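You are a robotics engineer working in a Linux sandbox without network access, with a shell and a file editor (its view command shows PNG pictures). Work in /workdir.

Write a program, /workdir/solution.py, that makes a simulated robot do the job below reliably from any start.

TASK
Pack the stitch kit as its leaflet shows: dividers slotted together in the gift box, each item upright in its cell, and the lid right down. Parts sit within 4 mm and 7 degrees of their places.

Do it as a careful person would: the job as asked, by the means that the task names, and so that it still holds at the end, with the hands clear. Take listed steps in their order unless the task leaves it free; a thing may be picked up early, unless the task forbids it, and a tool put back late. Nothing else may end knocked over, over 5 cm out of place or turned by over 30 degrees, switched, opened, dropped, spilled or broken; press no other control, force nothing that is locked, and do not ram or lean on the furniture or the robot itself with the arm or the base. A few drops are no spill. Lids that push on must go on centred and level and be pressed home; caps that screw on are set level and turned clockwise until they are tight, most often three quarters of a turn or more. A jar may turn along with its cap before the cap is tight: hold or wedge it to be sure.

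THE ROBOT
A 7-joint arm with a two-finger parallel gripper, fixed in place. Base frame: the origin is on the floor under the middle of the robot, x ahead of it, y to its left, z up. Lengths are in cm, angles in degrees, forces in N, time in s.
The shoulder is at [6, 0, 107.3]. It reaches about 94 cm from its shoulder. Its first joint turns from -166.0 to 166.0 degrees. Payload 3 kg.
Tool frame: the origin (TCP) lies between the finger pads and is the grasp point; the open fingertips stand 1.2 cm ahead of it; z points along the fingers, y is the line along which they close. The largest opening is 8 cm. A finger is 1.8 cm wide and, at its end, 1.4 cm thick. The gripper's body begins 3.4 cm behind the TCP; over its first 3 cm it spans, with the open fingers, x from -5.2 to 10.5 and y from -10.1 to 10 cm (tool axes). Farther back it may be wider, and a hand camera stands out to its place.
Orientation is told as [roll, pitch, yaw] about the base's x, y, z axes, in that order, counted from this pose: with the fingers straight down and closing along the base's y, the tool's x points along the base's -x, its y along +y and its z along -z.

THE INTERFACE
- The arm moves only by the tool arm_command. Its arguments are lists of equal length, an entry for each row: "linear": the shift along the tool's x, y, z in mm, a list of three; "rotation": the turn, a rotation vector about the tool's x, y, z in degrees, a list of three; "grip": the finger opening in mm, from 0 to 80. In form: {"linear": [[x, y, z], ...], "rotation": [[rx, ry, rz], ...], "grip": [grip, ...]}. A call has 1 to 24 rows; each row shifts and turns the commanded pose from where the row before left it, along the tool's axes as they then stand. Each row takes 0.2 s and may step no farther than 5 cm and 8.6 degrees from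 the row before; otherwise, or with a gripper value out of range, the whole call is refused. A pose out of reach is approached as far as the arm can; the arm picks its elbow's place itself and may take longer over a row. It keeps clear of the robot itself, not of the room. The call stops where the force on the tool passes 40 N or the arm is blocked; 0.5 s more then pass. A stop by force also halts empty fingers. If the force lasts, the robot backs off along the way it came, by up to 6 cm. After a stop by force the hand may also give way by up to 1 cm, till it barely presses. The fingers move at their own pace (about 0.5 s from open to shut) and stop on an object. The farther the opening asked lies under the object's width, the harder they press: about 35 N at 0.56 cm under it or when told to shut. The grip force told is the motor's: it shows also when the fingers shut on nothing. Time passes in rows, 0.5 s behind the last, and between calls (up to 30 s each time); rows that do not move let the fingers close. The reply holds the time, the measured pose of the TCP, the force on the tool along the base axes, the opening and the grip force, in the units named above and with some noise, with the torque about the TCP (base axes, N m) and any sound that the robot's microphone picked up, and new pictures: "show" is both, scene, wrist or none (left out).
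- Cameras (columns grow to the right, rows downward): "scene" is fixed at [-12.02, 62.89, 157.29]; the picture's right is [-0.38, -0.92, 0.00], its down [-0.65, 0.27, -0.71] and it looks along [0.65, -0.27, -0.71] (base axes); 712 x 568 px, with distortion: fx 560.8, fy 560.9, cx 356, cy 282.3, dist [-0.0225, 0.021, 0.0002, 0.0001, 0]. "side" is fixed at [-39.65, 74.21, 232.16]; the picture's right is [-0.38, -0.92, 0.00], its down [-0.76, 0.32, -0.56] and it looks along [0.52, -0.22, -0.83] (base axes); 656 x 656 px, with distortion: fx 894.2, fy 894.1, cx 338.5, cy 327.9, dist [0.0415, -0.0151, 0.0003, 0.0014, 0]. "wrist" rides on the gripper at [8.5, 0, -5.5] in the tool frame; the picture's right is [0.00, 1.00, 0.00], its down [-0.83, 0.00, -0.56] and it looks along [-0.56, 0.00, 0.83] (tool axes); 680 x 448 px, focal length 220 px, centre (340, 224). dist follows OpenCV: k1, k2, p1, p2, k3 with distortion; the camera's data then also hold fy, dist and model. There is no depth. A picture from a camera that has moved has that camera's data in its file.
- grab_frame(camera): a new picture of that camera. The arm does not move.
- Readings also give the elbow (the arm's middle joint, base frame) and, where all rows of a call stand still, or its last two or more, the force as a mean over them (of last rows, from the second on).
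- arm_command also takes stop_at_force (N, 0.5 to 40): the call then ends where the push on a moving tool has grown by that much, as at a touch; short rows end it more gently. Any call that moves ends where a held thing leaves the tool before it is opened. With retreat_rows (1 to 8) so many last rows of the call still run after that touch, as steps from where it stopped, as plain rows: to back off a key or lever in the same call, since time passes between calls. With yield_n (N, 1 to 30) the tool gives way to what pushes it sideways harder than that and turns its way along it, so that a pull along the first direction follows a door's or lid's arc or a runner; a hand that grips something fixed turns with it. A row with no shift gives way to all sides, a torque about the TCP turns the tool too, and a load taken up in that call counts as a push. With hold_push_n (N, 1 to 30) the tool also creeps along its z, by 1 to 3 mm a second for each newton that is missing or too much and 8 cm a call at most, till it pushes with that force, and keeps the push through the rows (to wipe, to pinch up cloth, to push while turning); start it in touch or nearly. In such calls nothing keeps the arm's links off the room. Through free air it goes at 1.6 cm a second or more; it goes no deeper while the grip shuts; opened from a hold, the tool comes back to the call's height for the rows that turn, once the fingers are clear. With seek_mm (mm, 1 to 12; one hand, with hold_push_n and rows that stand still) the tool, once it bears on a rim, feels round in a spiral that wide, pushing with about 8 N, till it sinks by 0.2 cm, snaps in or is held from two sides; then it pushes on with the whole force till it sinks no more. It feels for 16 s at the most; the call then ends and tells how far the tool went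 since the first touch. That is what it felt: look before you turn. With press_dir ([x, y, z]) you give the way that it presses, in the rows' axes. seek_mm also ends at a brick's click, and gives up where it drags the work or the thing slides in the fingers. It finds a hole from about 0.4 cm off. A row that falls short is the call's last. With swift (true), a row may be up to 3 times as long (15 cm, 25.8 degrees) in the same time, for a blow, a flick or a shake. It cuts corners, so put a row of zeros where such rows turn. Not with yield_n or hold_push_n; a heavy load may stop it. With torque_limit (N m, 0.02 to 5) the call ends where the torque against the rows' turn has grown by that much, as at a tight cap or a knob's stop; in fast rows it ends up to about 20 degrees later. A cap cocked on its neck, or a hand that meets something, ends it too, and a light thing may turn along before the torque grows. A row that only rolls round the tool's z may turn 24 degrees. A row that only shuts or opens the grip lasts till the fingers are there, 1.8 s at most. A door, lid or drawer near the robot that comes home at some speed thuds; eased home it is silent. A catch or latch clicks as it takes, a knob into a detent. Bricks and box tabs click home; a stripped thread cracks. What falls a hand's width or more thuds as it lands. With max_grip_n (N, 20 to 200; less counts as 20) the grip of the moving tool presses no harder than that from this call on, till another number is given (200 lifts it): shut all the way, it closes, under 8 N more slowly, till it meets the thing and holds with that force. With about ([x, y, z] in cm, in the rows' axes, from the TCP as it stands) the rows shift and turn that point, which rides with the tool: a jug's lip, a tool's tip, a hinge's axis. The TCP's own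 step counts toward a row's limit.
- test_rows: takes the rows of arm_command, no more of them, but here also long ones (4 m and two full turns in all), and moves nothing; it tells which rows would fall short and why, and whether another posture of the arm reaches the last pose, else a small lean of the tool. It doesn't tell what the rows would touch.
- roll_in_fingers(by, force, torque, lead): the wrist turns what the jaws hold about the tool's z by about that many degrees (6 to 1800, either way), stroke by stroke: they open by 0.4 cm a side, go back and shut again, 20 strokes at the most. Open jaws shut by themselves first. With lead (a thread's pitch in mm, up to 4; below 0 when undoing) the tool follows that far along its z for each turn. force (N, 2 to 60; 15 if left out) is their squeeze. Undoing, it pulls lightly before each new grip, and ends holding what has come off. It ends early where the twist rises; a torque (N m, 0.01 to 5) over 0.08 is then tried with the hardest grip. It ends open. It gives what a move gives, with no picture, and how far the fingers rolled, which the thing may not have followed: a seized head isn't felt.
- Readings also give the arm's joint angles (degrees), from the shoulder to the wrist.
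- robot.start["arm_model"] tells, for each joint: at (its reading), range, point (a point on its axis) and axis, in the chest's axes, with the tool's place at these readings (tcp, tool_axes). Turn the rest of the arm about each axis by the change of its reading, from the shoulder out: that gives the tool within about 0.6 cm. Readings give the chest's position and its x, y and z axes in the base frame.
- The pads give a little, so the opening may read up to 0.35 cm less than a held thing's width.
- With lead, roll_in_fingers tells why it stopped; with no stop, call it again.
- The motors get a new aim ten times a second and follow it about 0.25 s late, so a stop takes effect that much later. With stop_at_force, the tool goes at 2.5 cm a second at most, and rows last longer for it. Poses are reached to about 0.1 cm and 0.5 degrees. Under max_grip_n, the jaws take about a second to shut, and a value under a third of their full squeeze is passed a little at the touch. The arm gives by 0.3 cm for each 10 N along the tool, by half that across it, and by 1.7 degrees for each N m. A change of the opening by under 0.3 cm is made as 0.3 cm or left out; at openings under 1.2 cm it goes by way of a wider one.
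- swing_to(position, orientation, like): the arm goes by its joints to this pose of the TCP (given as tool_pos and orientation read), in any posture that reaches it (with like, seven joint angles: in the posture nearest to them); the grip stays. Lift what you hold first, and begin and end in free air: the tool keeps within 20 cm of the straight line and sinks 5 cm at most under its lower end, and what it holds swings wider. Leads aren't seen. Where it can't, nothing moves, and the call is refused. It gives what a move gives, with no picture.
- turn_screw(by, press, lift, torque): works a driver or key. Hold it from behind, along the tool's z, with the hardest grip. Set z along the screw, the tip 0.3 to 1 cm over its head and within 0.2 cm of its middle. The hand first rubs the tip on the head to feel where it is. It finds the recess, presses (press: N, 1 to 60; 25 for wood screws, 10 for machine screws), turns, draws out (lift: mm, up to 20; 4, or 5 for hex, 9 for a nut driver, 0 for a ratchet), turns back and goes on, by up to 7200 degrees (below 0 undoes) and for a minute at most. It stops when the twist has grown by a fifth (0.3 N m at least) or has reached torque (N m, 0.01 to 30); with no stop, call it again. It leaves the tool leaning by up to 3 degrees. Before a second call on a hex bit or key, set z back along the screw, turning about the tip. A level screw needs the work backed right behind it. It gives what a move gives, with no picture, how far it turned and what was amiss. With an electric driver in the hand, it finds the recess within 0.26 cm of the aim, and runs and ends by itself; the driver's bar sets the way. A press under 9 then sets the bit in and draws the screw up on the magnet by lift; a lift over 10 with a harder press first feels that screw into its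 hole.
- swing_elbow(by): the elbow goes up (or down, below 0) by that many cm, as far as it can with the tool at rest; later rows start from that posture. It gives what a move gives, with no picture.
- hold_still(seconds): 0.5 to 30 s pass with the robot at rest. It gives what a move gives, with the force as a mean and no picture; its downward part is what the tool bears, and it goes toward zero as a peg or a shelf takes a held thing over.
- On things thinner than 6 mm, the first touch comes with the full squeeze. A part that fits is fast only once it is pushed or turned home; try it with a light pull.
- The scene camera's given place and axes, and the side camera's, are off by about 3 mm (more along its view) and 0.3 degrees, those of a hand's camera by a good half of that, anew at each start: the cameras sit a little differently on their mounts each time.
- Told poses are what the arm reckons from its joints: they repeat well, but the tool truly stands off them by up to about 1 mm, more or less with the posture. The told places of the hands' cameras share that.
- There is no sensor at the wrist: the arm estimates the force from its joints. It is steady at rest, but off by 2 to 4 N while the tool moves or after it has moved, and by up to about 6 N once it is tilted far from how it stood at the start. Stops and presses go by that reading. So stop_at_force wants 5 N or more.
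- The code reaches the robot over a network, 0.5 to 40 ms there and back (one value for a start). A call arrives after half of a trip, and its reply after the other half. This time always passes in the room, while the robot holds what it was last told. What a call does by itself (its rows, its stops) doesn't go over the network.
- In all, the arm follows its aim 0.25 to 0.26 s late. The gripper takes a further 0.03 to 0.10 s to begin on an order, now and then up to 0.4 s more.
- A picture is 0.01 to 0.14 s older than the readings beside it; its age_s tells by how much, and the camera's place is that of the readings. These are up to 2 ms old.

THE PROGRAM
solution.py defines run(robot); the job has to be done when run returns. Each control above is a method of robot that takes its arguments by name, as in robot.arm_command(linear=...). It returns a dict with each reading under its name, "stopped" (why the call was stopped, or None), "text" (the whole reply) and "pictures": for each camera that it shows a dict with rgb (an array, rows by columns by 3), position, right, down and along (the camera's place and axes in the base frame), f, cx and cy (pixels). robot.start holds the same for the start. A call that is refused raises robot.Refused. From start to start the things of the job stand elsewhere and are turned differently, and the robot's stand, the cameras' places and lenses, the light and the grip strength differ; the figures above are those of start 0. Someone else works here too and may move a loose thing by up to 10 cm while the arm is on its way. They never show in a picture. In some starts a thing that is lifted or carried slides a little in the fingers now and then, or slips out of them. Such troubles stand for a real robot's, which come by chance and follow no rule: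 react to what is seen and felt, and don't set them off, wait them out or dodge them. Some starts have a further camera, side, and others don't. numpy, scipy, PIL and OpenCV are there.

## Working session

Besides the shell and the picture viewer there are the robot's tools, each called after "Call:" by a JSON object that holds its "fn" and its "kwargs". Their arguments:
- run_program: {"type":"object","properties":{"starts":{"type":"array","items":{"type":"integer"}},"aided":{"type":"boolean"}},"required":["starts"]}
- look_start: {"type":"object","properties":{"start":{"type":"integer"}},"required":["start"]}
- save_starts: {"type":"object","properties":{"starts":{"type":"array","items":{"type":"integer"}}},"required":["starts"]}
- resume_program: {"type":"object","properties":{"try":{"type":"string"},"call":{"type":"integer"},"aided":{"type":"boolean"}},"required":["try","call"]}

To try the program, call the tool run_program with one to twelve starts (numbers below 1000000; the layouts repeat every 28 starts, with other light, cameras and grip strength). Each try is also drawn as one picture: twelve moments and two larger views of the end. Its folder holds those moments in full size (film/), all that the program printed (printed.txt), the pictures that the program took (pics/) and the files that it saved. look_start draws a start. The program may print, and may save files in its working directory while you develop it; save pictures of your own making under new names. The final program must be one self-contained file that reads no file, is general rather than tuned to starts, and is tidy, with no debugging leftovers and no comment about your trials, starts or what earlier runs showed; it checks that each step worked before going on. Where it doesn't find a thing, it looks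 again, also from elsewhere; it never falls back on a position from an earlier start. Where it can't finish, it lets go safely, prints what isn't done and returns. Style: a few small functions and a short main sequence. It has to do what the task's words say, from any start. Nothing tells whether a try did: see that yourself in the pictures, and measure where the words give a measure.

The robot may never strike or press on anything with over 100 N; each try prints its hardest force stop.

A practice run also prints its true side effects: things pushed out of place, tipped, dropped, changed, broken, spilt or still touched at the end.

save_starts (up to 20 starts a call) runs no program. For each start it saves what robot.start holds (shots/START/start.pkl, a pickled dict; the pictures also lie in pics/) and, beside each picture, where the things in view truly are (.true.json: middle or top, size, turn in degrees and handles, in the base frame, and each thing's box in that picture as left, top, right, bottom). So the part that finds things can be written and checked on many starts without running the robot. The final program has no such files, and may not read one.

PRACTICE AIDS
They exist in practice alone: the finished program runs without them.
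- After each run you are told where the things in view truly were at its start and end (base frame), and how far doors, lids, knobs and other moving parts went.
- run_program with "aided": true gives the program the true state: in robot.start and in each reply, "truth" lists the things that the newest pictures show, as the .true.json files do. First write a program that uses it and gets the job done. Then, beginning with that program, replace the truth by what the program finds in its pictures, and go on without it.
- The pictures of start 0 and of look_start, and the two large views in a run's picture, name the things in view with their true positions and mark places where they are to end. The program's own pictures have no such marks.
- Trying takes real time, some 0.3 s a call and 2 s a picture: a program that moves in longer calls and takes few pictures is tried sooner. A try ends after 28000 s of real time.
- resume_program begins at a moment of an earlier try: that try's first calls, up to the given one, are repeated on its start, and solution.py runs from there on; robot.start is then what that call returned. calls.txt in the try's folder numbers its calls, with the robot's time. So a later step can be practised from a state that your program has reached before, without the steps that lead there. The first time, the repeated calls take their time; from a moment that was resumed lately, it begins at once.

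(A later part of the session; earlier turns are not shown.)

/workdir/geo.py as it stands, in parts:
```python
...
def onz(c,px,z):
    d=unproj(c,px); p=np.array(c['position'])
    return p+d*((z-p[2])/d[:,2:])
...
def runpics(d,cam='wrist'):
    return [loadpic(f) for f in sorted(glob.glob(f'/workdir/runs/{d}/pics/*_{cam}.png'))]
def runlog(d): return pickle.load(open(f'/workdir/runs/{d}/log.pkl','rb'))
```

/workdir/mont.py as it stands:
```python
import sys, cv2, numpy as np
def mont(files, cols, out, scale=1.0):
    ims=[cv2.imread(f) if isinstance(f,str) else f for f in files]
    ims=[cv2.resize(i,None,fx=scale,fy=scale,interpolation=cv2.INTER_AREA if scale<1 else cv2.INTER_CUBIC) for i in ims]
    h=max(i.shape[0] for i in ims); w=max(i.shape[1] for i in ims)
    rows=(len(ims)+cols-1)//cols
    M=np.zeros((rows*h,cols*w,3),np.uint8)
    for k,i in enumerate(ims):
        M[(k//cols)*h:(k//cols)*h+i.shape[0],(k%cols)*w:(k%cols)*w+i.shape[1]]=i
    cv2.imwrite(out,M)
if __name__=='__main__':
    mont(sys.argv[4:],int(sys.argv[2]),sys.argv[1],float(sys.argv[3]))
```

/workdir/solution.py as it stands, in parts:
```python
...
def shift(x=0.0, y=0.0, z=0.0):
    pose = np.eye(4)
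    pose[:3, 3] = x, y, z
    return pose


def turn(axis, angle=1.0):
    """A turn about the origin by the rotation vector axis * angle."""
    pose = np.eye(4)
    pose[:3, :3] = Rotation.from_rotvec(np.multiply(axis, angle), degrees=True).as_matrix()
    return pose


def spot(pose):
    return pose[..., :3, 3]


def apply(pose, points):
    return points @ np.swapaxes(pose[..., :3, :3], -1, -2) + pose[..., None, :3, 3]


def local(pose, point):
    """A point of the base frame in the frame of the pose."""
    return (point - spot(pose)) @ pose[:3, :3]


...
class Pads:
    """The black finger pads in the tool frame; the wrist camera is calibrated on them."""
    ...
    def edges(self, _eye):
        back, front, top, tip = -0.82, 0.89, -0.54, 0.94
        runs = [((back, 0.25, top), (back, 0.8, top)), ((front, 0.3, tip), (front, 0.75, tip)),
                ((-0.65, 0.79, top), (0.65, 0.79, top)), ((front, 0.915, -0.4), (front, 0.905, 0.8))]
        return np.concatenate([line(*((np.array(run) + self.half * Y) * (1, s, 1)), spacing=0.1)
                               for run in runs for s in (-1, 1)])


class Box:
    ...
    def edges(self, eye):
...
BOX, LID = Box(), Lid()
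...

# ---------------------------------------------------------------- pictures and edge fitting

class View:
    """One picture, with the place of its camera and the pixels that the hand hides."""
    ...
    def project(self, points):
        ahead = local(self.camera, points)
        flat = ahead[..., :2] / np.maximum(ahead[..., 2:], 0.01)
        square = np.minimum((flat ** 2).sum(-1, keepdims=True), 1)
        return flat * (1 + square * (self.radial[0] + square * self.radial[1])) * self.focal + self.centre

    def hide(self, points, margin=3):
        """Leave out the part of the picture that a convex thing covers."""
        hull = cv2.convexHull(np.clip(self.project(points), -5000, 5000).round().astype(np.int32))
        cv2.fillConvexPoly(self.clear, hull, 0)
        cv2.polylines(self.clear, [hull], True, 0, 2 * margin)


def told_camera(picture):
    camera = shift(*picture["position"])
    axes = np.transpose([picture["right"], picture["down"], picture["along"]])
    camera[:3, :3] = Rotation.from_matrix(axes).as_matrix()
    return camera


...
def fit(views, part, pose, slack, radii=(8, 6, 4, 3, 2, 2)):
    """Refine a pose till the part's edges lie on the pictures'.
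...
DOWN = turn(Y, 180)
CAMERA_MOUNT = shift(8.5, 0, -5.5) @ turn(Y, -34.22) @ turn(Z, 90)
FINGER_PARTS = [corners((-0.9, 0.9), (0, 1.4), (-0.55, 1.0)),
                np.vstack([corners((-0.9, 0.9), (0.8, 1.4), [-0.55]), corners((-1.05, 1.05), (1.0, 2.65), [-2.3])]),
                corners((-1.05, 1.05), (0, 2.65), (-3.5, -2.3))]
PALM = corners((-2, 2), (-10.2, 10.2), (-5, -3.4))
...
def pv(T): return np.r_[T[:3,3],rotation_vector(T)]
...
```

Call:
{"fn": "run_program", "kwargs": {"starts": [1,5,16,19], "aided": true}}

```text
start 1: the program ran to its end; ended at 284 s after 179 calls; force stops 0; side effects: none; picture: runs/008_start1/film.png
truly, at the start (base frame, cm): teal gift box middle [49.1, 42.1, 77.2], turned -45.0 degrees; long divider middle [39.6, 32.5, 76.4], turned -45.0 degrees; short divider middle [55.2, 23.3, 76.4], turned 45.0 degrees; short divider middle [58.8, 19.7, 76.4], turned 45.0 degrees; short divider middle [62.5, 16.0, 76.4], turned 45.0 degrees; short divider middle [66.2, 12.3, 76.4], turned 45.0 degrees; red thread spool middle [20.8, 69.9, 76.8], turned -65.0 degrees; yellow thread spool middle [35.6, 30.9, 76.8], turned 26.0 degrees; green thread spool middle [15.6, 60.1, 76.8], turned -59.0 degrees; blue thread spool middle [46.1, 31.5, 76.8], turned -85.0 degrees; purple thread spool middle [21.4, 61.4, 76.8], turned 11.0 degrees; black thread spool middle [31.7, 54.5, 76.8], turned -54.0 degrees; pink bead pot middle [25.2, 73.0, 76.7], turned -85.0 degrees; brass thimble middle [27.4, 52.4, 76.0], turned 157.0 degrees; orange tape measure middle [29.0, 34.8, 75.4], turned 14.0 degrees; silver pin tin middle [36.5, 74.8, 75.7], turned 103.0 degrees
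truly, at the end (base frame, cm): teal gift box middle [48.6, 41.7, 77.2], turned -45.0 degrees; long divider middle [48.6, 41.7, 76.8], turned -45.0 degrees; short divider middle [47.1, 43.3, 76.8], turned 45.0 degrees; short divider middle [50.1, 40.2, 76.8], turned 45.0 degrees; short divider middle [44.1, 46.3, 76.8], turned 45.0 degrees; short divider middle [53.2, 37.1, 76.8], turned 45.0 degrees; red thread spool middle [44.2, 49.9, 77.2], turned -81.0 degrees; yellow thread spool middle [47.1, 47.0, 77.2], turned 25.0 degrees; green thread spool middle [50.0, 44.0, 77.2], turned -63.0 degrees; blue thread spool middle [53.6, 40.5, 77.2], turned -78.0 degrees; purple thread spool middle [56.5, 37.4, 77.2], turned -20.0 degrees; black thread spool middle [52.6, 33.6, 77.2], turned -75.0 degrees; pink bead pot middle [40.6, 45.8, 77.1], turned -115.0 degrees; brass thimble middle [47.1, 39.8, 76.4], turned 74.0 degrees; orange tape measure middle [29.0, 34.8, 75.4], turned 15.0 degrees; silver pin tin middle [36.5, 74.8, 75.7], turned 103.0 degrees

start 5: the program ran to its end; ended at 264 s after 168 calls; force stops 0; side effects: none; picture: runs/008_start5/film.png
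truly, at the start (base frame, cm): teal gift box middle [56.2, 42.1, 77.2], turned -45.0 degrees; long divider middle [46.7, 32.5, 76.4], turned -45.0 degrees; short divider middle [62.2, 23.3, 76.4], turned 45.0 degrees; short divider middle [65.9, 19.7, 76.4], turned 45.0 degrees; short divider middle [69.6, 16.0, 76.4], turned 45.0 degrees; short divider middle [73.3, 12.3, 76.4], turned 45.0 degrees; red thread spool middle [22.1, 62.1, 76.8], turned -28.0 degrees; yellow thread spool middle [33.2, 56.9, 76.8], turned -81.0 degrees; green thread spool middle [16.9, 55.6, 76.8], turned -128.0 degrees; blue thread spool middle [37.3, 65.5, 76.8], turned -23.0 degrees; purple thread spool middle [33.2, 39.5, 76.8], turned 111.0 degrees; black thread spool middle [29.0, 67.0, 76.8], turned 154.0 degrees; pink bead pot middle [42.4, 69.9, 76.7], turned -97.0 degrees; brass thimble middle [34.7, 33.5, 74.8], turned -47.0 degrees; orange tape measure middle [33.9, 73.8, 75.7], turned -11.0 degrees; silver pin tin middle [50.4, 35.0, 75.7], turned 151.0 degrees
truly, at the end (base frame, cm): teal gift box middle [55.9, 41.8, 77.2], turned -46.0 degrees; long divider middle [56.0, 41.8, 76.8], turned -46.0 degrees; short divider middle [54.4, 43.3, 76.8], turned 44.0 degrees; short divider middle [57.5, 40.2, 76.8], turned 45.0 degrees; short divider middle [51.5, 46.4, 76.8], turned 45.0 degrees; short divider middle [60.4, 37.2, 76.8], turned 45.0 degrees; red thread spool middle [52.1, 49.7, 77.2], turned -59.0 degrees; yellow thread spool middle [54.5, 47.2, 77.2], turned -102.0 degrees; green thread spool middle [57.5, 44.0, 77.2], turned -164.0 degrees; blue thread spool middle [60.9, 40.7, 77.2], turned -42.0 degrees; purple thread spool middle [63.7, 37.8, 77.2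], turned 85.0 degrees; black thread spool middle [59.8, 33.5, 77.2], turned 126.0 degrees; pink bead pot middle [42.4, 69.9, 76.7], turned -97.0 degrees; brass thimble middle [34.7, 33.5, 74.8], turned -47.0 degrees; orange tape measure middle [33.9, 73.8, 75.7], turned -11.0 degrees; silver pin tin middle [50.5, 42.5, 76.1], turned 158.0 degrees

start 16: the program ran to its end; ended at 301 s after 196 calls; force stops 2, the hardest at 54 N; side effects: none; picture: runs/008_start16/film.png
truly, at the start (base frame, cm): teal gift box middle [49.2, 42.1, 77.2], turned -45.0 degrees; long divider middle [39.6, 32.5, 76.4], turned -45.0 degrees; short divider middle [55.2, 23.3, 76.4], turned 45.0 degrees; short divider middle [58.8, 19.6, 76.4], turned 45.0 degrees; short divider middle [62.5, 16.0, 76.4], turned 45.0 degrees; short divider middle [66.2, 12.3, 76.4], turned 45.0 degrees; red thread spool middle [15.8, 50.1, 76.8], turned -98.0 degrees; yellow thread spool middle [32.8, 33.7, 76.8], turned -35.0 degrees; green thread spool middle [26.5, 55.2, 76.8], turned -22.0 degrees; blue thread spool middle [37.8, 42.5, 76.8], turned -117.0 degrees; purple thread spool middle [25.5, 42.7, 76.8], turned -147.0 degrees; black thread spool middle [19.7, 68.4, 76.8], turned -58.0 degrees; pink bead pot middle [50.6, 29.3, 76.7], turned -107.0 degrees; brass thimble middle [47.5, 32.9, 76.0], turned 52.0 degrees; orange tape measure middle [9.9, 58.1, 75.7], turned 54.0 degrees; silver pin tin middle [13.9, 63.2, 75.7], turned -108.0 degrees
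truly, at the end (base frame, cm): teal gift box middle [47.2, 41.7, 77.2], turned -45.0 degrees; long divider middle [43.9, 39.5, 77.6], turned -45.0 degrees; short divider middle [49.0, 39.7, 76.8], turned 49.0 degrees; short divider middle [51.8, 37.0, 76.2], turned 52.0 degrees; short divider middle [50.2, 42.5, 76.3], turned 146.0 degrees; short divider middle [54.5, 34.2, 76.8], turned 45.0 degrees; red thread spool middle [43.1, 50.4, 77.2], turned -111.0 degrees; yellow thread spool middle [46.3, 48.1, 77.2], turned -27.0 degrees; green thread spool middle [49.4, 44.5, 78.2], turned -35.0 degrees; blue thread spool middle [52.5, 41.5, 78.2], turned -124.0 degrees; purple thread spool middle [55.6, 38.8, 77.3], turned -121.0 degrees; black thread spool middle [51.7, 33.6, 78.5], turned -92.0 degrees; pink bead pot middle [44.9, 40.7, 79.3], turned -134.0 degrees; brass thimble middle [47.1, 32.4, 76.0], turned 52.0 degrees; orange tape measure middle [51.7, 37.7, 77.1], turned 26.0 degrees; silver pin tin middle [46.4, 42.2, 76.9], turned 145.0 degrees

start 19: the program ran to its end; ended at 316 s after 201 calls; force stops 0; side effects: none; picture: runs/008_start19/film.png
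truly, at the start (base frame, cm): teal gift box middle [49.2, 35.0, 77.2], turned -45.0 degrees; long divider middle [39.6, 25.4, 76.4], turned -45.0 degrees; short divider middle [55.2, 16.3, 76.4], turned 45.0 degrees; short divider middle [58.8, 12.6, 76.4], turned 45.0 degrees; short divider middle [62.5, 8.9, 76.4], turned 45.0 degrees; short divider middle [66.2, 5.2, 76.4], turned 45.0 degrees; red thread spool middle [36.4, 56.5, 76.8], turned 180.0 degrees; yellow thread spool middle [25.0, 35.8, 76.8], turned 134.0 degrees; green thread spool middle [13.6, 55.0, 76.8], turned -45.0 degrees; blue thread spool middle [31.7, 39.7, 76.8], turned 164.0 degrees; purple thread spool middle [38.6, 50.8, 76.8], turned 164.0 degrees; black thread spool middle [26.7, 44.7, 76.8], turned 42.0 degrees; pink bead pot middle [41.4, 29.7, 76.7], turned -137.0 degrees; brass thimble middle [29.5, 57.9, 76.0], turned 56.0 degrees; orange tape measure middle [39.3, 64.6, 75.7], turned 134.0 degrees; silver pin tin middle [12.6, 46.1, 75.7], turned 135.0 degrees
truly, at the end (base frame, cm): teal gift box middle [48.6, 34.7, 77.2], turned -45.0 degrees; long divider middle [48.6, 34.7, 76.8], turned -46.0 degrees; short divider middle [47.1, 36.3, 76.8], turned 44.0 degrees; short divider middle [50.1, 33.2, 76.8], turned 45.0 degrees; short divider middle [44.1, 39.4, 76.8], turned 44.0 degrees; short divider middle [53.1, 30.2, 76.8], turned 45.0 degrees; red thread spool middle [44.2, 43.2, 77.2], turned 121.0 degrees; yellow thread spool middle [47.4, 40.1, 77.2], turned 119.0 degrees; green thread spool middle [50.1, 37.1, 77.2], turned -81.0 degrees; blue thread spool middle [53.6, 33.5, 77.2], turned -163.0 degrees; purple thread spool middle [56.8, 30.5, 77.2], turned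 151.0 degrees; black thread spool middle [52.7, 26.6, 77.2], turned 21.0 degrees; pink bead pot middle [40.6, 38.8, 77.1], turned -132.0 degrees; brass thimble middle [47.1, 32.8, 76.4], turned -59.0 degrees; orange tape measure middle [49.7, 29.8, 76.1], turned 117.0 degrees; silver pin tin middle [43.9, 35.9, 76.1], turned 98.0 degrees
```

```bash
cd /workdir; cat runs/008_start1/notes.txt; echo; grep -E "STOP|MOVED|SLIP|down|placed|RESULT|lid|thud|sound|  w" runs/008_start16/notes.txt | cut -c1-220
```

```text
[2] cal 0.98
[4] long divider [ 0.03  0.04 -0.08  0.   -0.    0.07] 0.67
[8] w 0.24
[10] box 0.91 width 0.24
[10] held [ 0.01 -0.06  0.01  0.02 -0.66  0.16] 0.75
[14] pre True [ 0.    0.02  3.3  -0.09  0.04 -0.17] [0.0, -0.1, 1.3]
[15] down True [ 0.    0.03  0.03 -0.08 -0.36 -0.07] [-0.6, 0.2, 4.4]
[18] placed [ 0.02  0.04 -0.03  1.64 -0.22 -0.02] 0.66
[19] short divider [ 0.05  0.02 -0.04 -0.    0.   -0.07] 0.76
[23] w 0.24
[25] box 0.74 width 0.25
[25] held [ 0.07  0.01  0.02 -0.    0.05 -0.01] 0.51
[29] pre True [-0.03 -0.02  3.27 -0.1   0.14 -0.22] [-0.4, 0.4, 2.1]
[30] STOP stopped in row 14: the force on the tool changed by as much as was asked; the commanded pose now lies on the row's line, as far along as the tool got F=[0.7, -1.0, 2.1] z=[45.63, 41.68, 78.07]
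[30] down False [-0.03  0.09  0.03 -0.1   0.04 -0.22] [0.7, -1.0, 2.1]
[33] placed [-0.05  0.02  0.12 -0.55  0.74  0.3 ] 0.88
[34] short divider [ 0.05 -0.07 -0.03  0.    0.    0.02] 0.79
[38] w 0.24
[40] box 0.77 width 0.24
[40] held [ 0.06  0.01  0.05  0.    0.15 -0.01] 0.59
[44] pre True [-0.02 -0.04  3.29  0.    0.14 -0.2 ] [0.5, 1.1, 2.6]
[45] down True [ 0.05 -0.02  0.08 -0.1   0.14 -0.2 ] [-1.0, -0.9, 6.1]
[48] placed [-0.02  0.    0.08 -0.08  0.43  0.04] 0.85
[49] short divider [ 0.05 -0.04 -0.04  0.    0.    0.17] 0.77
[53] w 0.25
[55] box 0.73 width 0.25
[55] held [ 0.03  0.04 -0.01 -0.    0.04 -0.04] 0.48
[59] pre True [ 0.01  0.02  3.27  0.1   0.04 -0.3 ] [-0.6, 0.5, 0.8]
[60] STOP stopped in row 13: the force on the tool changed by as much as was asked; the commanded pose now lies on the row's line, as far along as the tool got F=[0.1, 0.2, 2.1] z=[42.49, 44.6, 78.08]
[60] down False [-0.04 -0.05  0.01  0.2   0.04 -0.3 ] [0.1, 0.2, 2.1]
[63] placed [-0.05 -0.06  0.07  1.21  0.28 -0.35] 0.89
[64] short divider [ 0.04  0.01 -0.03  0.    0.    0.  ] 0.83
[68] w 0.25
[70] box 0.90 width 0.25
[70] held [ 0.05  0.03  0.04  0.01  0.15 -0.01] 0.64
[74] pre True [-0.01 -0.01  3.31 -0.09 -0.06  0.02] [-0.3, -0.5, 0.6]
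[75] STOP stopped in row 13: the force on the tool changed by as much as was asked; the commanded pose now lies on the row's line, as far along as the tool got F=[-0.2, 0.4, 1.7] z=[51.55, 35.44, 78.05]
[75] down False [-0.02 -0.03  0.05 -0.09  0.04  0.02] [-0.2, 0.4, 1.7]
[78] placed [-0.03 -0.05  0.14 -0.49  0.66  0.03] 0.83
[79] red thread spool [ 0.04 -0.02 -0.06] 0.83
[84]   w 2.67 2.67 box 0.79 held [ 0.04 -0.01  0.02 -0.01  0.74 -0.  ] 0.80
[87]   rel True 3.17 [-8.62  2.77  1.4 ]
[89]   RESULT [-0.03  0.08  0.4 ] 0
[90] yellow thread spool [-0.04 -0.06 -0.02] 0.87
[95]   w 2.68 2.68 box 0.79 held [ 0.09 -0.02  0.   -0.04  0.62  0.  ] 0.80
[98]   rel True 3.18 [-4.36  2.73  0.22]
[100]   RESULT [-0.01  0.01  0.4 ] 0
[101] green thread spool [ 0.   -0.03 -0.04] 0.83
[106]   w 2.68 2.68 box 0.81 held [ 0.08  0.04 -0.02 -0.03  0.53 -0.  ] 0.76
[109]   rel True 3.28 [0.06 2.73 0.12]
[111]   RESULT [ 0.14 -0.06  0.4 ] 0
[112] blue thread spool [ 0.05  0.03 -0.04] 0.82
[117]   w 2.67 2.67 box 0.87 held [ 0.05  0.   -0.02 -0.02 -0.02 -0.  ] 0.75
[120]   rel True 3.17 [4.34 2.75 0.14]
[122]   RESULT [ 0.08 -0.06  0.4 ] 0
[123] purple thread spool [ 0.05  0.06 -0.06] 0.83
[128]   w 2.68 2.68 box 0.90 held [0.08 0.05 0.   0.   0.42 0.  ] 0.78
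[131]   rel True 3.18 [8.63 2.65 1.42]
[133]   RESULT [-0.04 -0.13  0.4 ] 0
[133] skip silver pin tin
[133] skip orange tape measure
[134] brass thimble [-0.05 -0.02 -0.  ] 0.85
[139]   w 1.57 1.57 box 0.87 held [-0.1   0.02  0.1   0.    0.89 -0.  ] 0.91
[142]   rel True 2.13 [ 0.12 -2.68 -1.  ]
[144]   RESULT [0.35 0.28 0.4 ] 0
[145] pink bead pot [-0.   -0.08  0.02] 0.89
[150]   w 2.84 2.84 box 0.73 held [ 0.12  0.01 -0.03  0.   -0.46  0.  ] 0.84
[153]   rel True 3.34 [-8.59 -2.85  1.41]
[155]   RESULT [ 0.04 -0.01  0.35] 0
[156] black thread spool [ 0.15  0.04 -0.09] 0.77
[161]   w 2.68 2.68 box 0.83 held [ 0.05  0.01  0.02 -0.02  0.41  0.  ] 0.74
[164]   rel True 3.28 [ 8.52 -2.76  1.4 ]
[166]   RESULT [-0.04 -0.15  0.4 ] 0
[167] lid [ 0.09  0.01 -0.04 -0.   -0.    0.09] 0.91
[171] w 2.16
[173] held [ 0.09  0.01 -0.02  0.06  0.01 -0.16] 0.71 2.16
[174] held [-0.   -0.    0.   -0.01  0.01 -0.  ] 0.72 2.16
[176] lid down True [-0.03  0.11  0.23  0.07  0.03 -0.01] [-1.9, -0.8, 6.9]
[179] lid end [-0.14  0.17  0.27 -0.23 -0.01  0.03] 0.90

[15] STOP stopped in row 8: the force on the tool changed by as much as was asked; the commanded pose now lies on the row's line, as far along as the tool got F=[-1.6, 0.3, 1.7] z=[49.06, 42.22, 80.12]
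[15] down False [-0.06  0.03  1.78  0.11  0.5  -0.06] [-1.6, 0.3, 1.7]
[18] placed [ 0.03  0.12 -0.   -0.47 -0.32 -0.12] 0.09
[30] STOP stopped in row 4: the force on the tool changed by as much as was asked; the commanded pose now lies on the row's line, as far along as the tool got F=[0.5, 0.1, 2.3] z=[45.63, 42.14, 80.65]
[30] down False [-0.02 -0.    2.65 -0.09  0.08 -0.18] [0.5, 0.1, 2.3]
[33] placed [-0.11 -0.12 -0.21  0.32  0.73 -0.93] 0.07
[45] STOP stopped in row 9: the force on the tool changed by as much as was asked; the commanded pose now lies on the row's line, as far along as the tool got F=[-0.5, -0.5, 2.0] z=[48.38, 38.96, 79.82]
[45] down False [-0.08 -0.01  1.65  0.   -0.09  0.09] [-0.5, -0.5, 2.0]
[48] placed [-0.05  0.1   0.   -0.12 -0.07 -0.39] 0.08
[57] STOP stopped in row 3: the force on the tool changed by as much as was asked; the commanded pose now lies on the row's line, as far along as the tool got F=[-0.2, -0.1, 1.2] z=[43.22, 44.96, 81.82]
[60] STOP stopped in row 3: the force on the tool changed by as much as was asked; the commanded pose now lies on the row's line, as far along as the tool got F=[-2.2, -3.2, 7.6] z=[42.38, 45.25, 81.63]
[60] down False [-0.06 -0.01  3.68  0.   -0.24  0.01] [-2.2, -3.2, 7.6]
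[63] placed [-0.03 -0.04 -0.3   0.11 -0.52  0.11] 0.13
[75] STOP stopped in row 12: the force on the tool changed by as much as was asked; the commanded pose now lies on the row's line, as far along as the tool got F=[-1.1, -0.2, 1.3] z=[51.25, 35.94, 78.75]
[75] down False [ 0.03 -0.    0.68 -0.29 -0.21 -0.33] [-1.1, -0.2, 1.3]
[78] placed [-0.03  0.08  0.   -0.33 -0.83 -0.2 ] 0.09
[84]   w 2.67 2.67 box 0.71 held [-0.05 -0.02 -0.01 -0.02  0.67 -0.  ] 0.69
[86] STOP stopped in row 3: the force on the tool changed by as much as was asked; the commanded pose now lies on the row's line, as far along as the tool got F=[-1.3, 0.1, 0.4] z=[45.38, 50.82, 82.84]
[89]   RESULT [0.1  0.44 0.4 ] 0
[95] BOX MOVED [-0.03 -1.14  0.05 -0.    0.    2.86]
[95]   w 2.67 2.67 box 0.74 held [ 0.14 -0.   -0.13 -0.03 -1.15  0.  ] 0.74
[100]   RESULT [-0.04  0.01  0.4 ] 0
[106]   w 2.67 2.67 box 0.77 held [ 0.22 -0.05 -0.14 -0.01 -1.27  0.  ] 0.72
[108] STOP stopped in row 3: the force on the tool changed by as much as was asked; the commanded pose now lies on the row's line, as far along as the tool got F=[-0.2, 0.0, 1.1] z=[49.61, 43.51, 80.74]
[111]   RESULT [0.26 0.14 1.4 ] 18
[117]   w 2.65 2.67 box 0.77 held [ 0.06  0.03 -0.07 -0.03  0.88 -0.  ] 0.70
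[119] STOP stopped in row 3: the force on the tool changed by as much as was asked; the commanded pose now lies on the row's line, as far along as the tool got F=[-0.4, -0.5, 1.3] z=[52.85, 40.65, 80.78]
[122]   RESULT [-0.21  0.79  1.5 ] 15
[128]   w 2.65 2.65 box 0.82 held [-0.06 -0.03 -0.02 -0.02  0.28 -0.  ] 0.71
[130] STOP stopped in row 3: the force on the tool changed by as much as was asked; the commanded pose now lies on the row's line, as far along as the tool got F=[-0.3, 0.5, 3.6] z=[55.91, 37.33, 82.2]
[133]   RESULT [-0.68  1.14  0.5 ] 64
[139]   w 3.13 3.13 box 0.60 held [ 0.11  0.05 -0.09  0.    0.49  0.  ] 0.97
[141] STOP stopped in row 3: the force on the tool changed by as much as was asked; the commanded pose now lies on the row's line, as far along as the tool got F=[0.5, 0.1, 1.3] z=[42.57, 42.28, 80.7]
[144]   RESULT [ 0.08 -0.22  3.55] 12
[150]   w 3.21 3.21 box 0.81 held [ 0.06  0.04 -0.09 -0.    1.94  0.  ] 0.74
[155]   RESULT [0.47 0.4  2.35] 30
[157] STOP stopped in row 2: the force on the tool passed its limit at 54 N (the readings are from after the stop); the commanded pose is now the measured one F=[-0.8, -0.1, 3.9] z=[47.32, 32.6, 80.7]
[158] STOP stopped in row 4: the force on the tool passed its limit at 54 N (the readings are from after the stop); the commanded pose is now the measured one F=[-1.0, -1.7, 5.5] z=[47.43, 32.56, 80.64]
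[161]   w 0.00 0.00 box 0.59 held [-0.03 -0.02 -0.51 -0.   -3.12 -0.  ] 0.37
[161] SLIPPED
[167] BOX MOVED [-0.88  0.01  0.04  0.    0.   -0.24]
[167]   w 2.82 2.82 box 0.59 held [ 0.07 -0.02 -0.14 -0.   -0.98  0.  ] 0.74
[169] STOP stopped in row 2: the force on the tool changed by as much as was asked; the commanded pose now lies on the row's line, as far along as the tool got F=[-0.5, -1.1, 3.8] z=[39.93, 45.79, 83.08]
[172]   RESULT [0.47 0.28 4.45] 12
[178]   w 2.67 2.67 box 0.73 held [ 0.27  0.01 -0.17  0.   -1.2   0.  ] 0.73
[183]   RESULT [0.31 0.06 1.6 ] 14
[184] lid [-0.01 -0.01 -0.05 -0.    0.   -0.08] 0.87
[193] STOP stopped in row 7: the force on the tool changed by as much as was asked; the commanded pose now lies on the row's line, as far along as the tool got F=[0.5, -0.2, 3.9] z=[47.42, 41.93, 82.55]
[193] lid down False [ 0.05  0.13  1.66 -0.46  0.37  0.05] [0.5, -0.2, 3.9]
[196] lid end [-0.08 -0.6   1.28 -0.71  0.99 -0.12] 0.31
```

```bash
cd /workdir && for s in 5 19; do echo == $s; grep -E "STOP|MOVED|SLIP|down|placed|RESULT|lid|thud|sound|  w" runs/008_start$s/notes.txt | cut -c1-160; done
```

```text
== 5
[15] down True [-0.04  0.06  0.05  0.21 -0.39 -0.34] [2.3, 2.3, 4.0]
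[18] placed [ 0.03  0.13  0.    0.51 -0.01  0.03] 0.75
[30] down True [-0.01 -0.02  0.03 -0.2  -0.22  0.16] [2.9, 2.5, 3.5]
[33] placed [ 0.05 -0.03  0.09  0.54  0.25 -0.01] 0.89
[45] STOP stopped in row 13: the force on the tool changed by as much as was asked; the commanded pose now lies on the row's line, as far along as the tool got 
[45] down False [ 0.13 -0.09  0.05 -0.31 -0.15 -0.19] [2.2, 2.4, 1.7]
[48] placed [ 0.11 -0.07 -0.01  1.42 -0.5   0.44] 0.87
[60] down True [ 0.08 -0.04  0.08 -0.2   0.16 -0.31] [2.0, 1.6, 3.5]
[63] placed [ 0.05 -0.11  0.08  0.9   0.23 -0.26] 0.79
[75] down True [ 0.04 -0.01  0.04  0.1   0.15  0.05] [0.4, 1.6, 6.0]
[78] placed [ 0.03 -0.01 -0.08  1.05 -1.17  0.19] 0.82
[84]   w 2.68 2.68 box 0.72 held [-0.02  0.06  0.11  0.01 -0.52 -0.  ] 0.84
[89]   RESULT [0.33 0.15 0.4 ] 0
[95]   w 2.68 2.68 box 0.80 held [-0.07 -0.03  0.08  0.01 -0.38 -0.  ] 0.86
[97] STOP stopped in row 2: the force on the tool changed by as much as was asked; the commanded pose now lies on the row's line, as far along as the tool got F
[100]   RESULT [0.06 0.08 0.4 ] 0
[106]   w 2.68 2.68 box 0.84 held [ 0.01  0.02  0.05  0.   -0.13 -0.  ] 0.82
[111]   RESULT [ 0.14 -0.06  0.4 ] 0
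[117]   w 2.70 2.70 box 0.77 held [-0.07 -0.01  0.08  0.   -0.2   0.  ] 0.79
[122]   RESULT [0.01 0.01 0.4 ] 0
[128]   w 2.68 2.68 box 0.78 held [ 0.03  0.01  0.03  0.01 -0.19 -0.  ] 0.83
[133]   RESULT [-0.19  0.01  0.4 ] 0
[139]   w 3.17 3.17 box 0.57 held [ 0.15 -0.01 -0.11 -0.    0.04 -0.  ] 0.96
[144]   RESULT [-0.01 -0.57  0.35] 0
[150]   w 2.68 2.68 box 0.57 held [-0.06 -0.01  0.04 -0.01 -0.12 -0.  ] 0.79
[155]   RESULT [ 0.03 -0.36  0.4 ] 0
[156] lid [ 0.03  0.04 -0.05 -0.    0.    0.16] 0.91
[165] STOP stopped in row 6: the force on the tool changed by as much as was asked; the commanded pose now lies on the row's line, as far along as the tool got 
[165] lid down False [-0.03  0.1   1.7  -0.58 -0.1   0.29] [-0.4, 1.3, 0.8]
[168] lid end [-0.08 -0.14  0.55  4.36  0.05  1.05] 0.68
== 19
[15] STOP stopped in row 14: the force on the tool changed by as much as was asked; the commanded pose now lies on the row's line, as far along as the tool got 
[15] down False [-0.08  0.06  0.03 -0.11 -0.36  0.1 ] [-0.3, -1.2, -1.0]
[18] placed [-0.04  0.1  -0.02  1.04 -0.29  0.61] 0.71
[30] down True [-0.07  0.01  0.02  0.21 -0.1   0.04] [2.3, -0.5, 0.0]
[33] placed [-0.05 -0.08  0.06 -0.73  0.24  0.62] 0.87
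[45] down True [ 0.01  0.01  0.05 -0.19 -0.11 -0.37] [0.4, -0.2, 3.3]
[48] placed [-0.   -0.03  0.09  0.45 -0.08  0.13] 0.90
[60] STOP stopped in row 13: the force on the tool changed by as much as was asked; the commanded pose now lies on the row's line, as far along as the tool got 
[60] down False [ 0.05  0.07  0.08  0.1   0.08 -0.15] [1.2, -3.0, 2.1]
[63] placed [ 0.08 -0.04  0.   -1.85 -0.02 -0.67] 0.86
[75] down True [ 0.11 -0.12  0.1  -0.09  0.07 -0.21] [-0.6, -1.6, 2.7]
[78] placed [ 0.07 -0.11  0.08  0.51 -0.53  0.13] 0.84
[84]   w 2.67 2.67 box 0.72 held [ 0.1  -0.07 -0.02 -0.    0.24 -0.  ] 0.79
[89]   RESULT [0.19 0.01 0.4 ] 0
[95]   w 2.70 2.70 box 0.74 held [ 0.07 -0.02 -0.04 -0.04  0.01  0.  ] 0.81
[100]   RESULT [0.13 0.15 0.4 ] 0
[106]   w 2.67 2.67 box 0.79 held [ 0.08  0.01 -0.02 -0.02  0.24  0.  ] 0.78
[111]   RESULT [0.07 0.01 0.4 ] 0
[117]   w 2.67 2.67 box 0.85 held [ 0.05 -0.02  0.   -0.01  0.01  0.  ] 0.78
[122]   RESULT [ 0.08 -0.06  0.4 ] 0
[128]   w 2.67 2.67 box 0.89 held [ 0.02  0.02 -0.01 -0.04  0.02  0.  ] 0.77
[130] STOP stopped in row 5: the force on the tool changed by as much as was asked; the commanded pose now lies on the row's line, as far along as the tool got 
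[133]   RESULT [0.1  0.01 0.4 ] 0
[139]   w 3.16 3.16 box 0.67 held [-0.01 -0.04  0.23 -0.   -3.23  0.  ] 0.75
[144]   RESULT [0.06 0.2  0.35] 0
[150]   w 3.25 3.25 box 0.82 held [ 0.09 -0.01 -0.03 -0.    3.21  0.  ] 0.85
[155]   RESULT [-0.13 -0.15  0.35] 0
[161]   w 1.55 1.55 box 0.86 held [ 0.03 -0.02  0.06  0.    0.36  0.  ] 0.95
[166]   RESULT [0.28 0.35 0.4 ] 0
[172]   w 2.85 2.85 box 0.71 held [ 0.16 -0.06 -0.12  0.   -0.38  0.  ] 0.81
[177]   RESULT [ 0.04 -0.01  0.35] 0
[183]   w 2.70 2.70 box 0.80 held [ 0.08  0.06  0.01 -0.02  0.07  0.  ] 0.78
[188]   RESULT [ 0.03 -0.08  0.4 ] 0
[189] lid [ 0.02 -0.01 -0.15 -0.   -0.    0.09] 0.92
[198] lid down True [ 0.03  0.02  0.3  -0.06  0.08 -0.1 ] [-1.4, -2.8, 6.0]
[201] lid end [-0.09  0.14  0.32 -0.09 -0.24 -0.07] 0.90
```

```bash
cd /workdir && cat > moves.py <<'EOF'
import geo,sys,numpy as np
def moves(d,names=('teal gift box',),thr=.15):
    L=geo.runlog(d); last={}
    for i,(n,k,r) in enumerate(L):
        for x in r.get('truth') or []:
            if x['name'] not in names: continue
            c=np.array(x['centre'])
            if x['name'] in last and np.linalg.norm(c-last[x['name']])>thr: print(d,i,r['t'],x['name'],np.round(c-last[x['name']],1),x['yaw'],x['tilt'],r['tool_pos'])
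            last[x['name']]=c
if __name__=='__main__':
    for d in sys.argv[1:]: moves(d)
EOF
python3 moves.py 008_start1 008_start5 008_start19 008_start16 | head -50; python3 -c "
import geo
L=geo.runlog('008_start16')
for i in range(7,19):
    r=L[i][2]; print(i,r['t'],r['tool_pos'],r['orientation'],r['ft_force'],r['gripper_width'],[(x['centre'],x['yaw'],x['tilt']) for x in r.get('truth') or [] if x['name'] in('long divider','teal gift box')])
"; python3 -c "
from mont import mont
import cv2,glob
f=sorted(glob.glob('/workdir/runs/008_start16/pics/*_wrist.png'))
mont([cv2.imread(x)[::-1,::-1] for x in f[2:6]],2,'/workdir/v/a.png')"
```

```text
008_start1 142 223.4 teal gift box [-0.2 -0.1  0. ] -45.0 0 [47.07, 39.72, 78.47]
008_start5 58 90.9 teal gift box [-0.2  0.   0. ] -45.0 0 [49.61, 44.56, 81.52]
008_start19 164 257.4 teal gift box [-0.2 -0.1  0. ] -45.0 0 [46.95, 32.78, 78.43]
008_start16 26 40.8 teal gift box [-0.4 -0.2  0. ] -45.0 0 [46.36, 41.63, 82.69]
008_start16 28 43.4 teal gift box [0.2 0.1 0. ] -46.0 0 [45.67, 42.14, 81.45]
008_start16 86 131.1 teal gift box [-0.8 -0.7  0. ] -44.0 0 [45.38, 50.82, 82.84]
008_start16 119 178.8 teal gift box [-0.2 -0.1  0. ] -44.0 0 [52.85, 40.65, 80.78]
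008_start16 159 239.0 teal gift box [-0.1  0.4  0. ] -45.0 0 [47.4, 32.58, 80.65]
008_start16 168 256.4 teal gift box [-0.2  0.   0. ] -45.0 0 [39.87, 45.63, 83.1]
7 12.4 [39.83, 32.52, 77.69] [0.2, -0.2, -45.2] [-0.1, 0.7, 1.4] 1.28 [([49.2, 42.1, 77.2], -45.0, 0), ([39.6, 32.5, 76.4], -45.0, 0)]
8 13.7 [39.73, 32.47, 77.68] [0.0, -0.2, -45.1] [-0.6, -1.8, 1.4] 0.24 [([49.2, 42.1, 77.2], -45.0, 0), ([39.6, 32.6, 76.4], -45.0, 1)]
9 15.0 [39.74, 32.52, 84.62] [0.1, -0.2, -45.2] [-1.5, 0.0, -0.7] 0.24 [([49.2, 42.1, 77.2], -45.0, 0), ([39.6, 32.6, 83.3], -45.0, 0)]
10 16.5 [49.26, 41.91, 83.41] [-0.1, -0.4, -45.6] [0.1, -0.3, 0.9] 0.24 [([49.2, 42.1, 77.2], -45.0, 0), ([49.1, 42.0, 82.1], -46.0, 0)]
11 17.7 [49.17, 42.07, 83.08] [0.0, 2.1, -31.6] [-0.9, -0.6, 1.3] 0.24 [([49.2, 42.1, 77.2], -45.0, 0), ([49.0, 42.2, 81.8], -32.0, 2)]
12 18.8 [49.19, 42.08, 81.87] [0.0, 2.0, -31.6] [-0.3, -0.6, 1.6] 0.24 [([49.2, 42.1, 77.2], -45.0, 0), ([49.0, 42.2, 80.6], -32.0, 2)]
13 20.1 [49.22, 42.06, 81.9] [0.0, 2.1, -45.3] [-1.1, 0.8, 1.8] 0.24 [([49.1, 42.2, 77.2], -45.0, 0), ([49.1, 42.2, 80.6], -45.0, 2)]
14 21.2 [49.09, 42.2, 81.71] [0.1, 2.5, -45.2] [-1.1, -0.8, 4.1] 0.24 [([49.1, 42.2, 77.2], -45.0, 0), ([48.9, 42.4, 80.4], -45.0, 3)]
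15 23.4 [49.06, 42.22, 80.12] [0.1, 2.6, -45.3] [-1.6, 0.3, 1.7] 0.24 [([49.0, 42.3, 77.2], -45.0, 0), ([48.8, 42.5, 78.9], -45.0, 12)]
16 24.7 [49.05, 42.23, 80.13] [0.0, 1.9, -45.3] [-1.2, -0.3, 0.3] 1.55 [([49.0, 42.3, 77.2], -45.0, 0), ([48.8, 42.5, 78.9], -45.0, 12)]
17 25.8 [49.01, 42.22, 84.09] [0.0, 1.9, -45.3] [-0.1, -0.2, 1.0] 1.55 [([49.0, 42.3, 77.2], -45.0, 0), ([48.8, 42.5, 78.9], -45.0, 12)]
18 29.1 [51.28, 44.24, 83.48] [-0.5, 0.2, 44.9] [-1.2, -0.3, 0.0] 1.55 [([49.0, 42.3, 77.2], -45.0, 0), ([48.8, 42.5, 78.9], -45.0, 12)]
```

View /workdir/v/a.png

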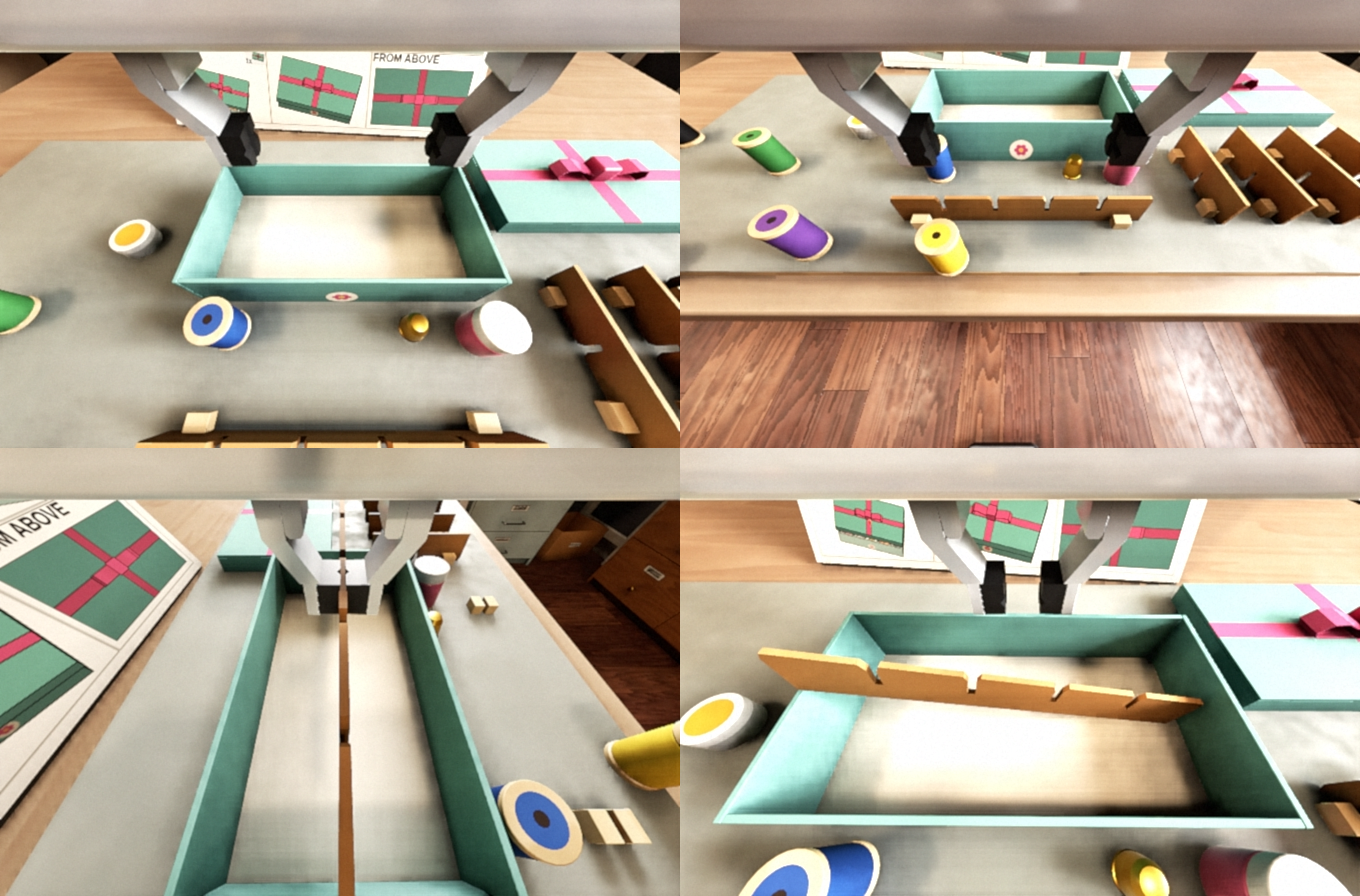

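```bash
cd /workdir && cat > off.py <<'EOF'
"""dev: offline views of a run"""
import geo,importlib,sys,cv2,numpy as np
import solution as S
from solution import *
from mont import mont
def runviews(d):
    L=geo.runlog(d); P=geo.runpics(d); out={}; k=0; mount=CAMERA_MOUNT
    r0=L[0][2]
    pose0=shift(*r0['tool_pos'])@DOWN; bias=spot(pose0-told_camera(P[0])@inv(CAMERA_MOUNT))
    cal=False
    for i,(n,a,r) in enumerate(L):
        if 'wrist' not in r['pictures']: continue
        p=P[k]; k+=1
        assert np.allclose(p['position'],r['pictures']['wrist']['position'],atol=.02),(i,k)
        p.update({x:r['pictures']['wrist'][x] for x in ('position','right','down','along')})
        out[i]=(p,r)
    best=0
    for i,(p,r) in list(out.items())[:6]:
        if r['gripper_width']>7.9:
            s,q=fit([View(p,CAMERA_MOUNT)],Pads(r['gripper_width']),np.eye(4),(0.3,0.3,0.3,0.1,0.1,0.15),(12,9,6,4,3,2,2))
            if q>best: best=q; mount=inv(s)@CAMERA_MOUNT
    V={}
    for i,(p,r) in out.items():
        pose=shift(*bias)@told_camera(p)@inv(CAMERA_MOUNT); v=View(p,pose@mount); v.hide(apply(pose,PALM))
        for part,side in itertools.product(FINGER_PARTS,(-1,1)): v.hide(apply(pose,(part+r['gripper_width']/2*Y)*(1,side,1)))
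        v.tool=pose; v.truth=r.get('truth'); v.width=r['gripper_width']; V[i]=v
    return V
def tp(t): return shift(*t['centre'])@turn(Z,t['yaw'])
def tr(v,name): return [tp(t) for t in v.truth if name in t['name']][0]
def draw(v,things,k=2,crop=None,flip=True):
    im=cv2.resize(v.rgb[...,::-1].astype(np.uint8),None,fx=k,fy=k,interpolation=cv2.INTER_CUBIC); A=[]
    for part,pose in things:
        P=v.project(apply(pose,part.edges(local(pose,v.eye))[:,0])); A.append(P)
        for p in np.clip(P,-99,2000): cv2.circle(im,tuple(np.round((p+.5)*k-.5).astype(int)),1,(255,0,255),-1)
    if crop:
        P=np.concatenate(A); a=np.maximum(P.min(0)-crop,0)*k; b=(P.max(0)+crop)*k; im=im[int(a[1]):int(b[1]),int(a[0]):int(b[0])]
    return np.ascontiguousarray(im[::-1,::-1] if flip else im)
np.set_printoptions(precision=2,suppress=True,linewidth=160)
EOF
cat > t1.py <<'EOF'
from off import *
V=runviews('008_start5'); ims=[]
box=None
for i,v in V.items():
    if i<2: continue
    t=tr(v,'gift box')@shift(z=2.3)
    if box is None: box=t
    box,q=fit([v],BOX,box,(1,1,.3,.01,.01,3)); b2,q2=fit([v],BOX,t,(1,1,.03,.01,.01,3),(3,2,2))
    if q>.4: print(i,pv(inv(t)@box)[[0,1,2,5]],round(q,2),pv(inv(t)@b2)[[0,1,2,5]],round(q2,2))
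    else: box=t
    if i in (139,150): ims.append(draw(v,[(BOX,box)],2,15))
mont(ims,2,'v/a.png')
EOF
python3 t1.py
```

```text
2 [ 0.02 -0.25 -0.01 -0.41] 0.75 [ 0.    0.   -0.02  0.41] 0.71
3 [ 0.02 -0.25 -0.02 -0.46] 0.72 [ 0.01  0.01 -0.02  0.07] 0.81
4 [-0.15  0.36 -0.3  -0.93] 0.83 [ 0.21 -0.27  0.   -0.31] 0.79
10 [ 0.17 -0.01 -0.03  0.22] 0.86 [ 0.16 -0.01 -0.02  0.23] 0.86
18 [-0.01 -0.03 -0.02 -0.17] 0.86 [-0.01  0.01 -0.02 -0.18] 0.89
19 [ 0.29 -0.25  0.09  0.98] 0.74 [ 0.19 -0.04  0.04  0.07] 0.71
25 [-0.01 -0.02 -0.03 -0.12] 0.79 [-0.01 -0.02 -0.03 -0.14] 0.79
33 [-0.01  0.1  -0.03  0.2 ] 0.94 [-0.01  0.1  -0.03  0.2 ] 0.94
34 [-0.28  0.15 -0.15  0.89] 0.87 [-0.13 -0.05 -0.03  1.09] 0.81
40 [ 0.04 -0.   -0.01  0.22] 0.81 [ 0.04 -0.   -0.01  0.19] 0.81
48 [-0.02  0.02 -0.04 -0.1 ] 0.95 [-0.03  0.02 -0.04 -0.1 ] 0.95
49 [-0.32  0.41 -0.33 -0.13] 0.95 [ 0.1  -0.18 -0.02  1.15] 0.84
55 [-0.04  0.06 -0.05 -0.12] 0.77 [-0.04  0.05 -0.04 -0.08] 0.76
63 [-0.03  0.02 -0.04  0.14] 0.84 [-0.03  0.02 -0.03  0.13] 0.84
64 [-0.01 -0.21 -0.12 -0.29] 0.98 [ 0.19 -0.41 -0.02  0.01] 0.97
70 [-0.08 -0.02 -0.01  0.02] 0.9 [-0.08 -0.02 -0.01  0.02] 0.9
78 [ 0.03  0.02 -0.02 -0.14] 0.88 [ 0.03  0.02 -0.01 -0.14] 0.88
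84 [ 0.29  0.14 -0.07 -0.22] 0.72 [-0.01  0.13 -0.05 -0.25] 0.68
89 [ 0.29  0.09 -0.16  0.58] 0.59 [ 0.02  0.05 -0.01 -0.4 ] 0.64
90 [ 0.1   0.24 -0.16  0.07] 0.77 [-0.11  0.04 -0.   -0.01] 0.8
95 [ 0.02  0.12 -0.05 -0.2 ] 0.8 [ 0.02  0.12 -0.05 -0.21] 0.8
100 [ 0.03  0.08 -0.07 -0.18] 0.88 [ 0.04  0.07 -0.06 -0.16] 0.88
106 [ 0.06  0.12 -0.04 -0.06] 0.84 [ 0.06  0.12 -0.03 -0.06] 0.84
111 [ 0.03  0.08 -0.03 -0.1 ] 0.83 [ 0.03  0.08 -0.02 -0.11] 0.83
117 [ 0.02  0.1  -0.03 -0.06] 0.77 [ 0.03  0.1  -0.03 -0.05] 0.77
122 [-0.12  0.03 -0.1  -1.08] 0.68 [ 0.08  0.06  0.   -0.13] 0.71
123 [-0.13 -0.29 -0.05 -0.4 ] 0.91 [ 0.    0.05 -0.02 -1.4 ] 0.68
128 [-0.22  0.1  -0.1  -0.18] 0.78 [ 0.04  0.08 -0.   -0.03] 0.79
133 [-0.19  0.13 -0.15 -0.1 ] 0.95 [ 0.11  0.    0.01 -0.09] 0.76
134 [-0.27  0.36 -0.2  -0.32] 0.87 [ 0.    0.03 -0.   -0.06] 0.86
139 [ 0.02  0.06 -0.03 -0.66] 0.7 [ 0.02  0.06 -0.02 -0.67] 0.7
144 [ 0.02  0.11 -0.04 -0.16] 0.82 [ 0.02  0.1  -0.04 -0.17] 0.82
150 [-0.02  0.03  0.    0.21] 0.63 [-0.02  0.03  0.    0.21] 0.63
155 [-0.01  0.04 -0.   -0.14] 0.8 [-0.01  0.03  0.   -0.13] 0.8
156 [ 0.25  0.09 -0.03 -0.71] 0.88 [-0.07  0.1   0.   -0.81] 0.69
168 [-0.08 -0.93  0.66  0.55] 0.46 [-0.06 -0.18 -0.01  0.4 ] 0.02
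```

View /workdir/v/a.png

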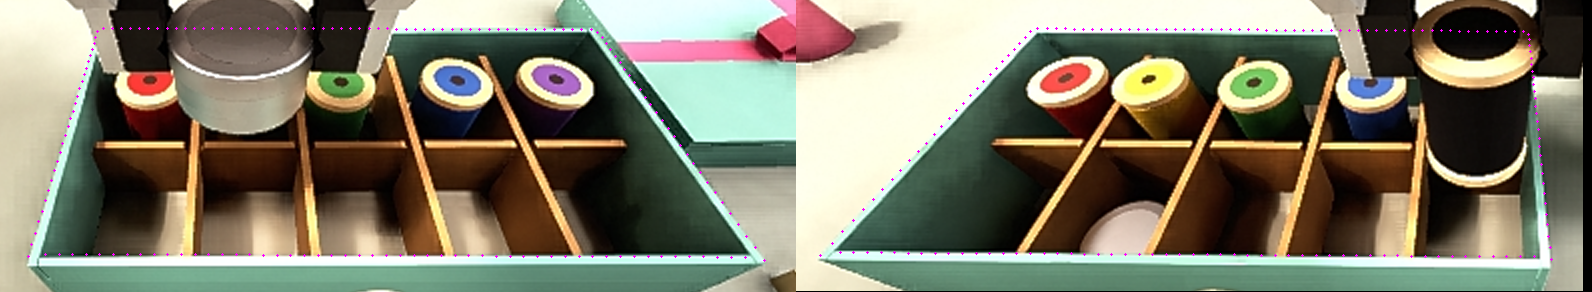

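```bash
cd /workdir && cat > t2.py <<'EOF'
from off import *
ims=[];rows=[]
for d in ['006_start1','006_start5','006_start8','006_start18','006_start26','006_start27']:
    V=runviews(d); ks=list(V)[1:4]
    if d in('006_start8','006_start27'): ims+= [np.ascontiguousarray(V[k].rgb[::-1,::-1,::-1].astype(np.uint8)) for k in ks]
mont([ims[i] for i in (0,3,1,4,2,5)],2,'v/a.png')
EOF
python3 t2.py
```

```text
(no output)
```

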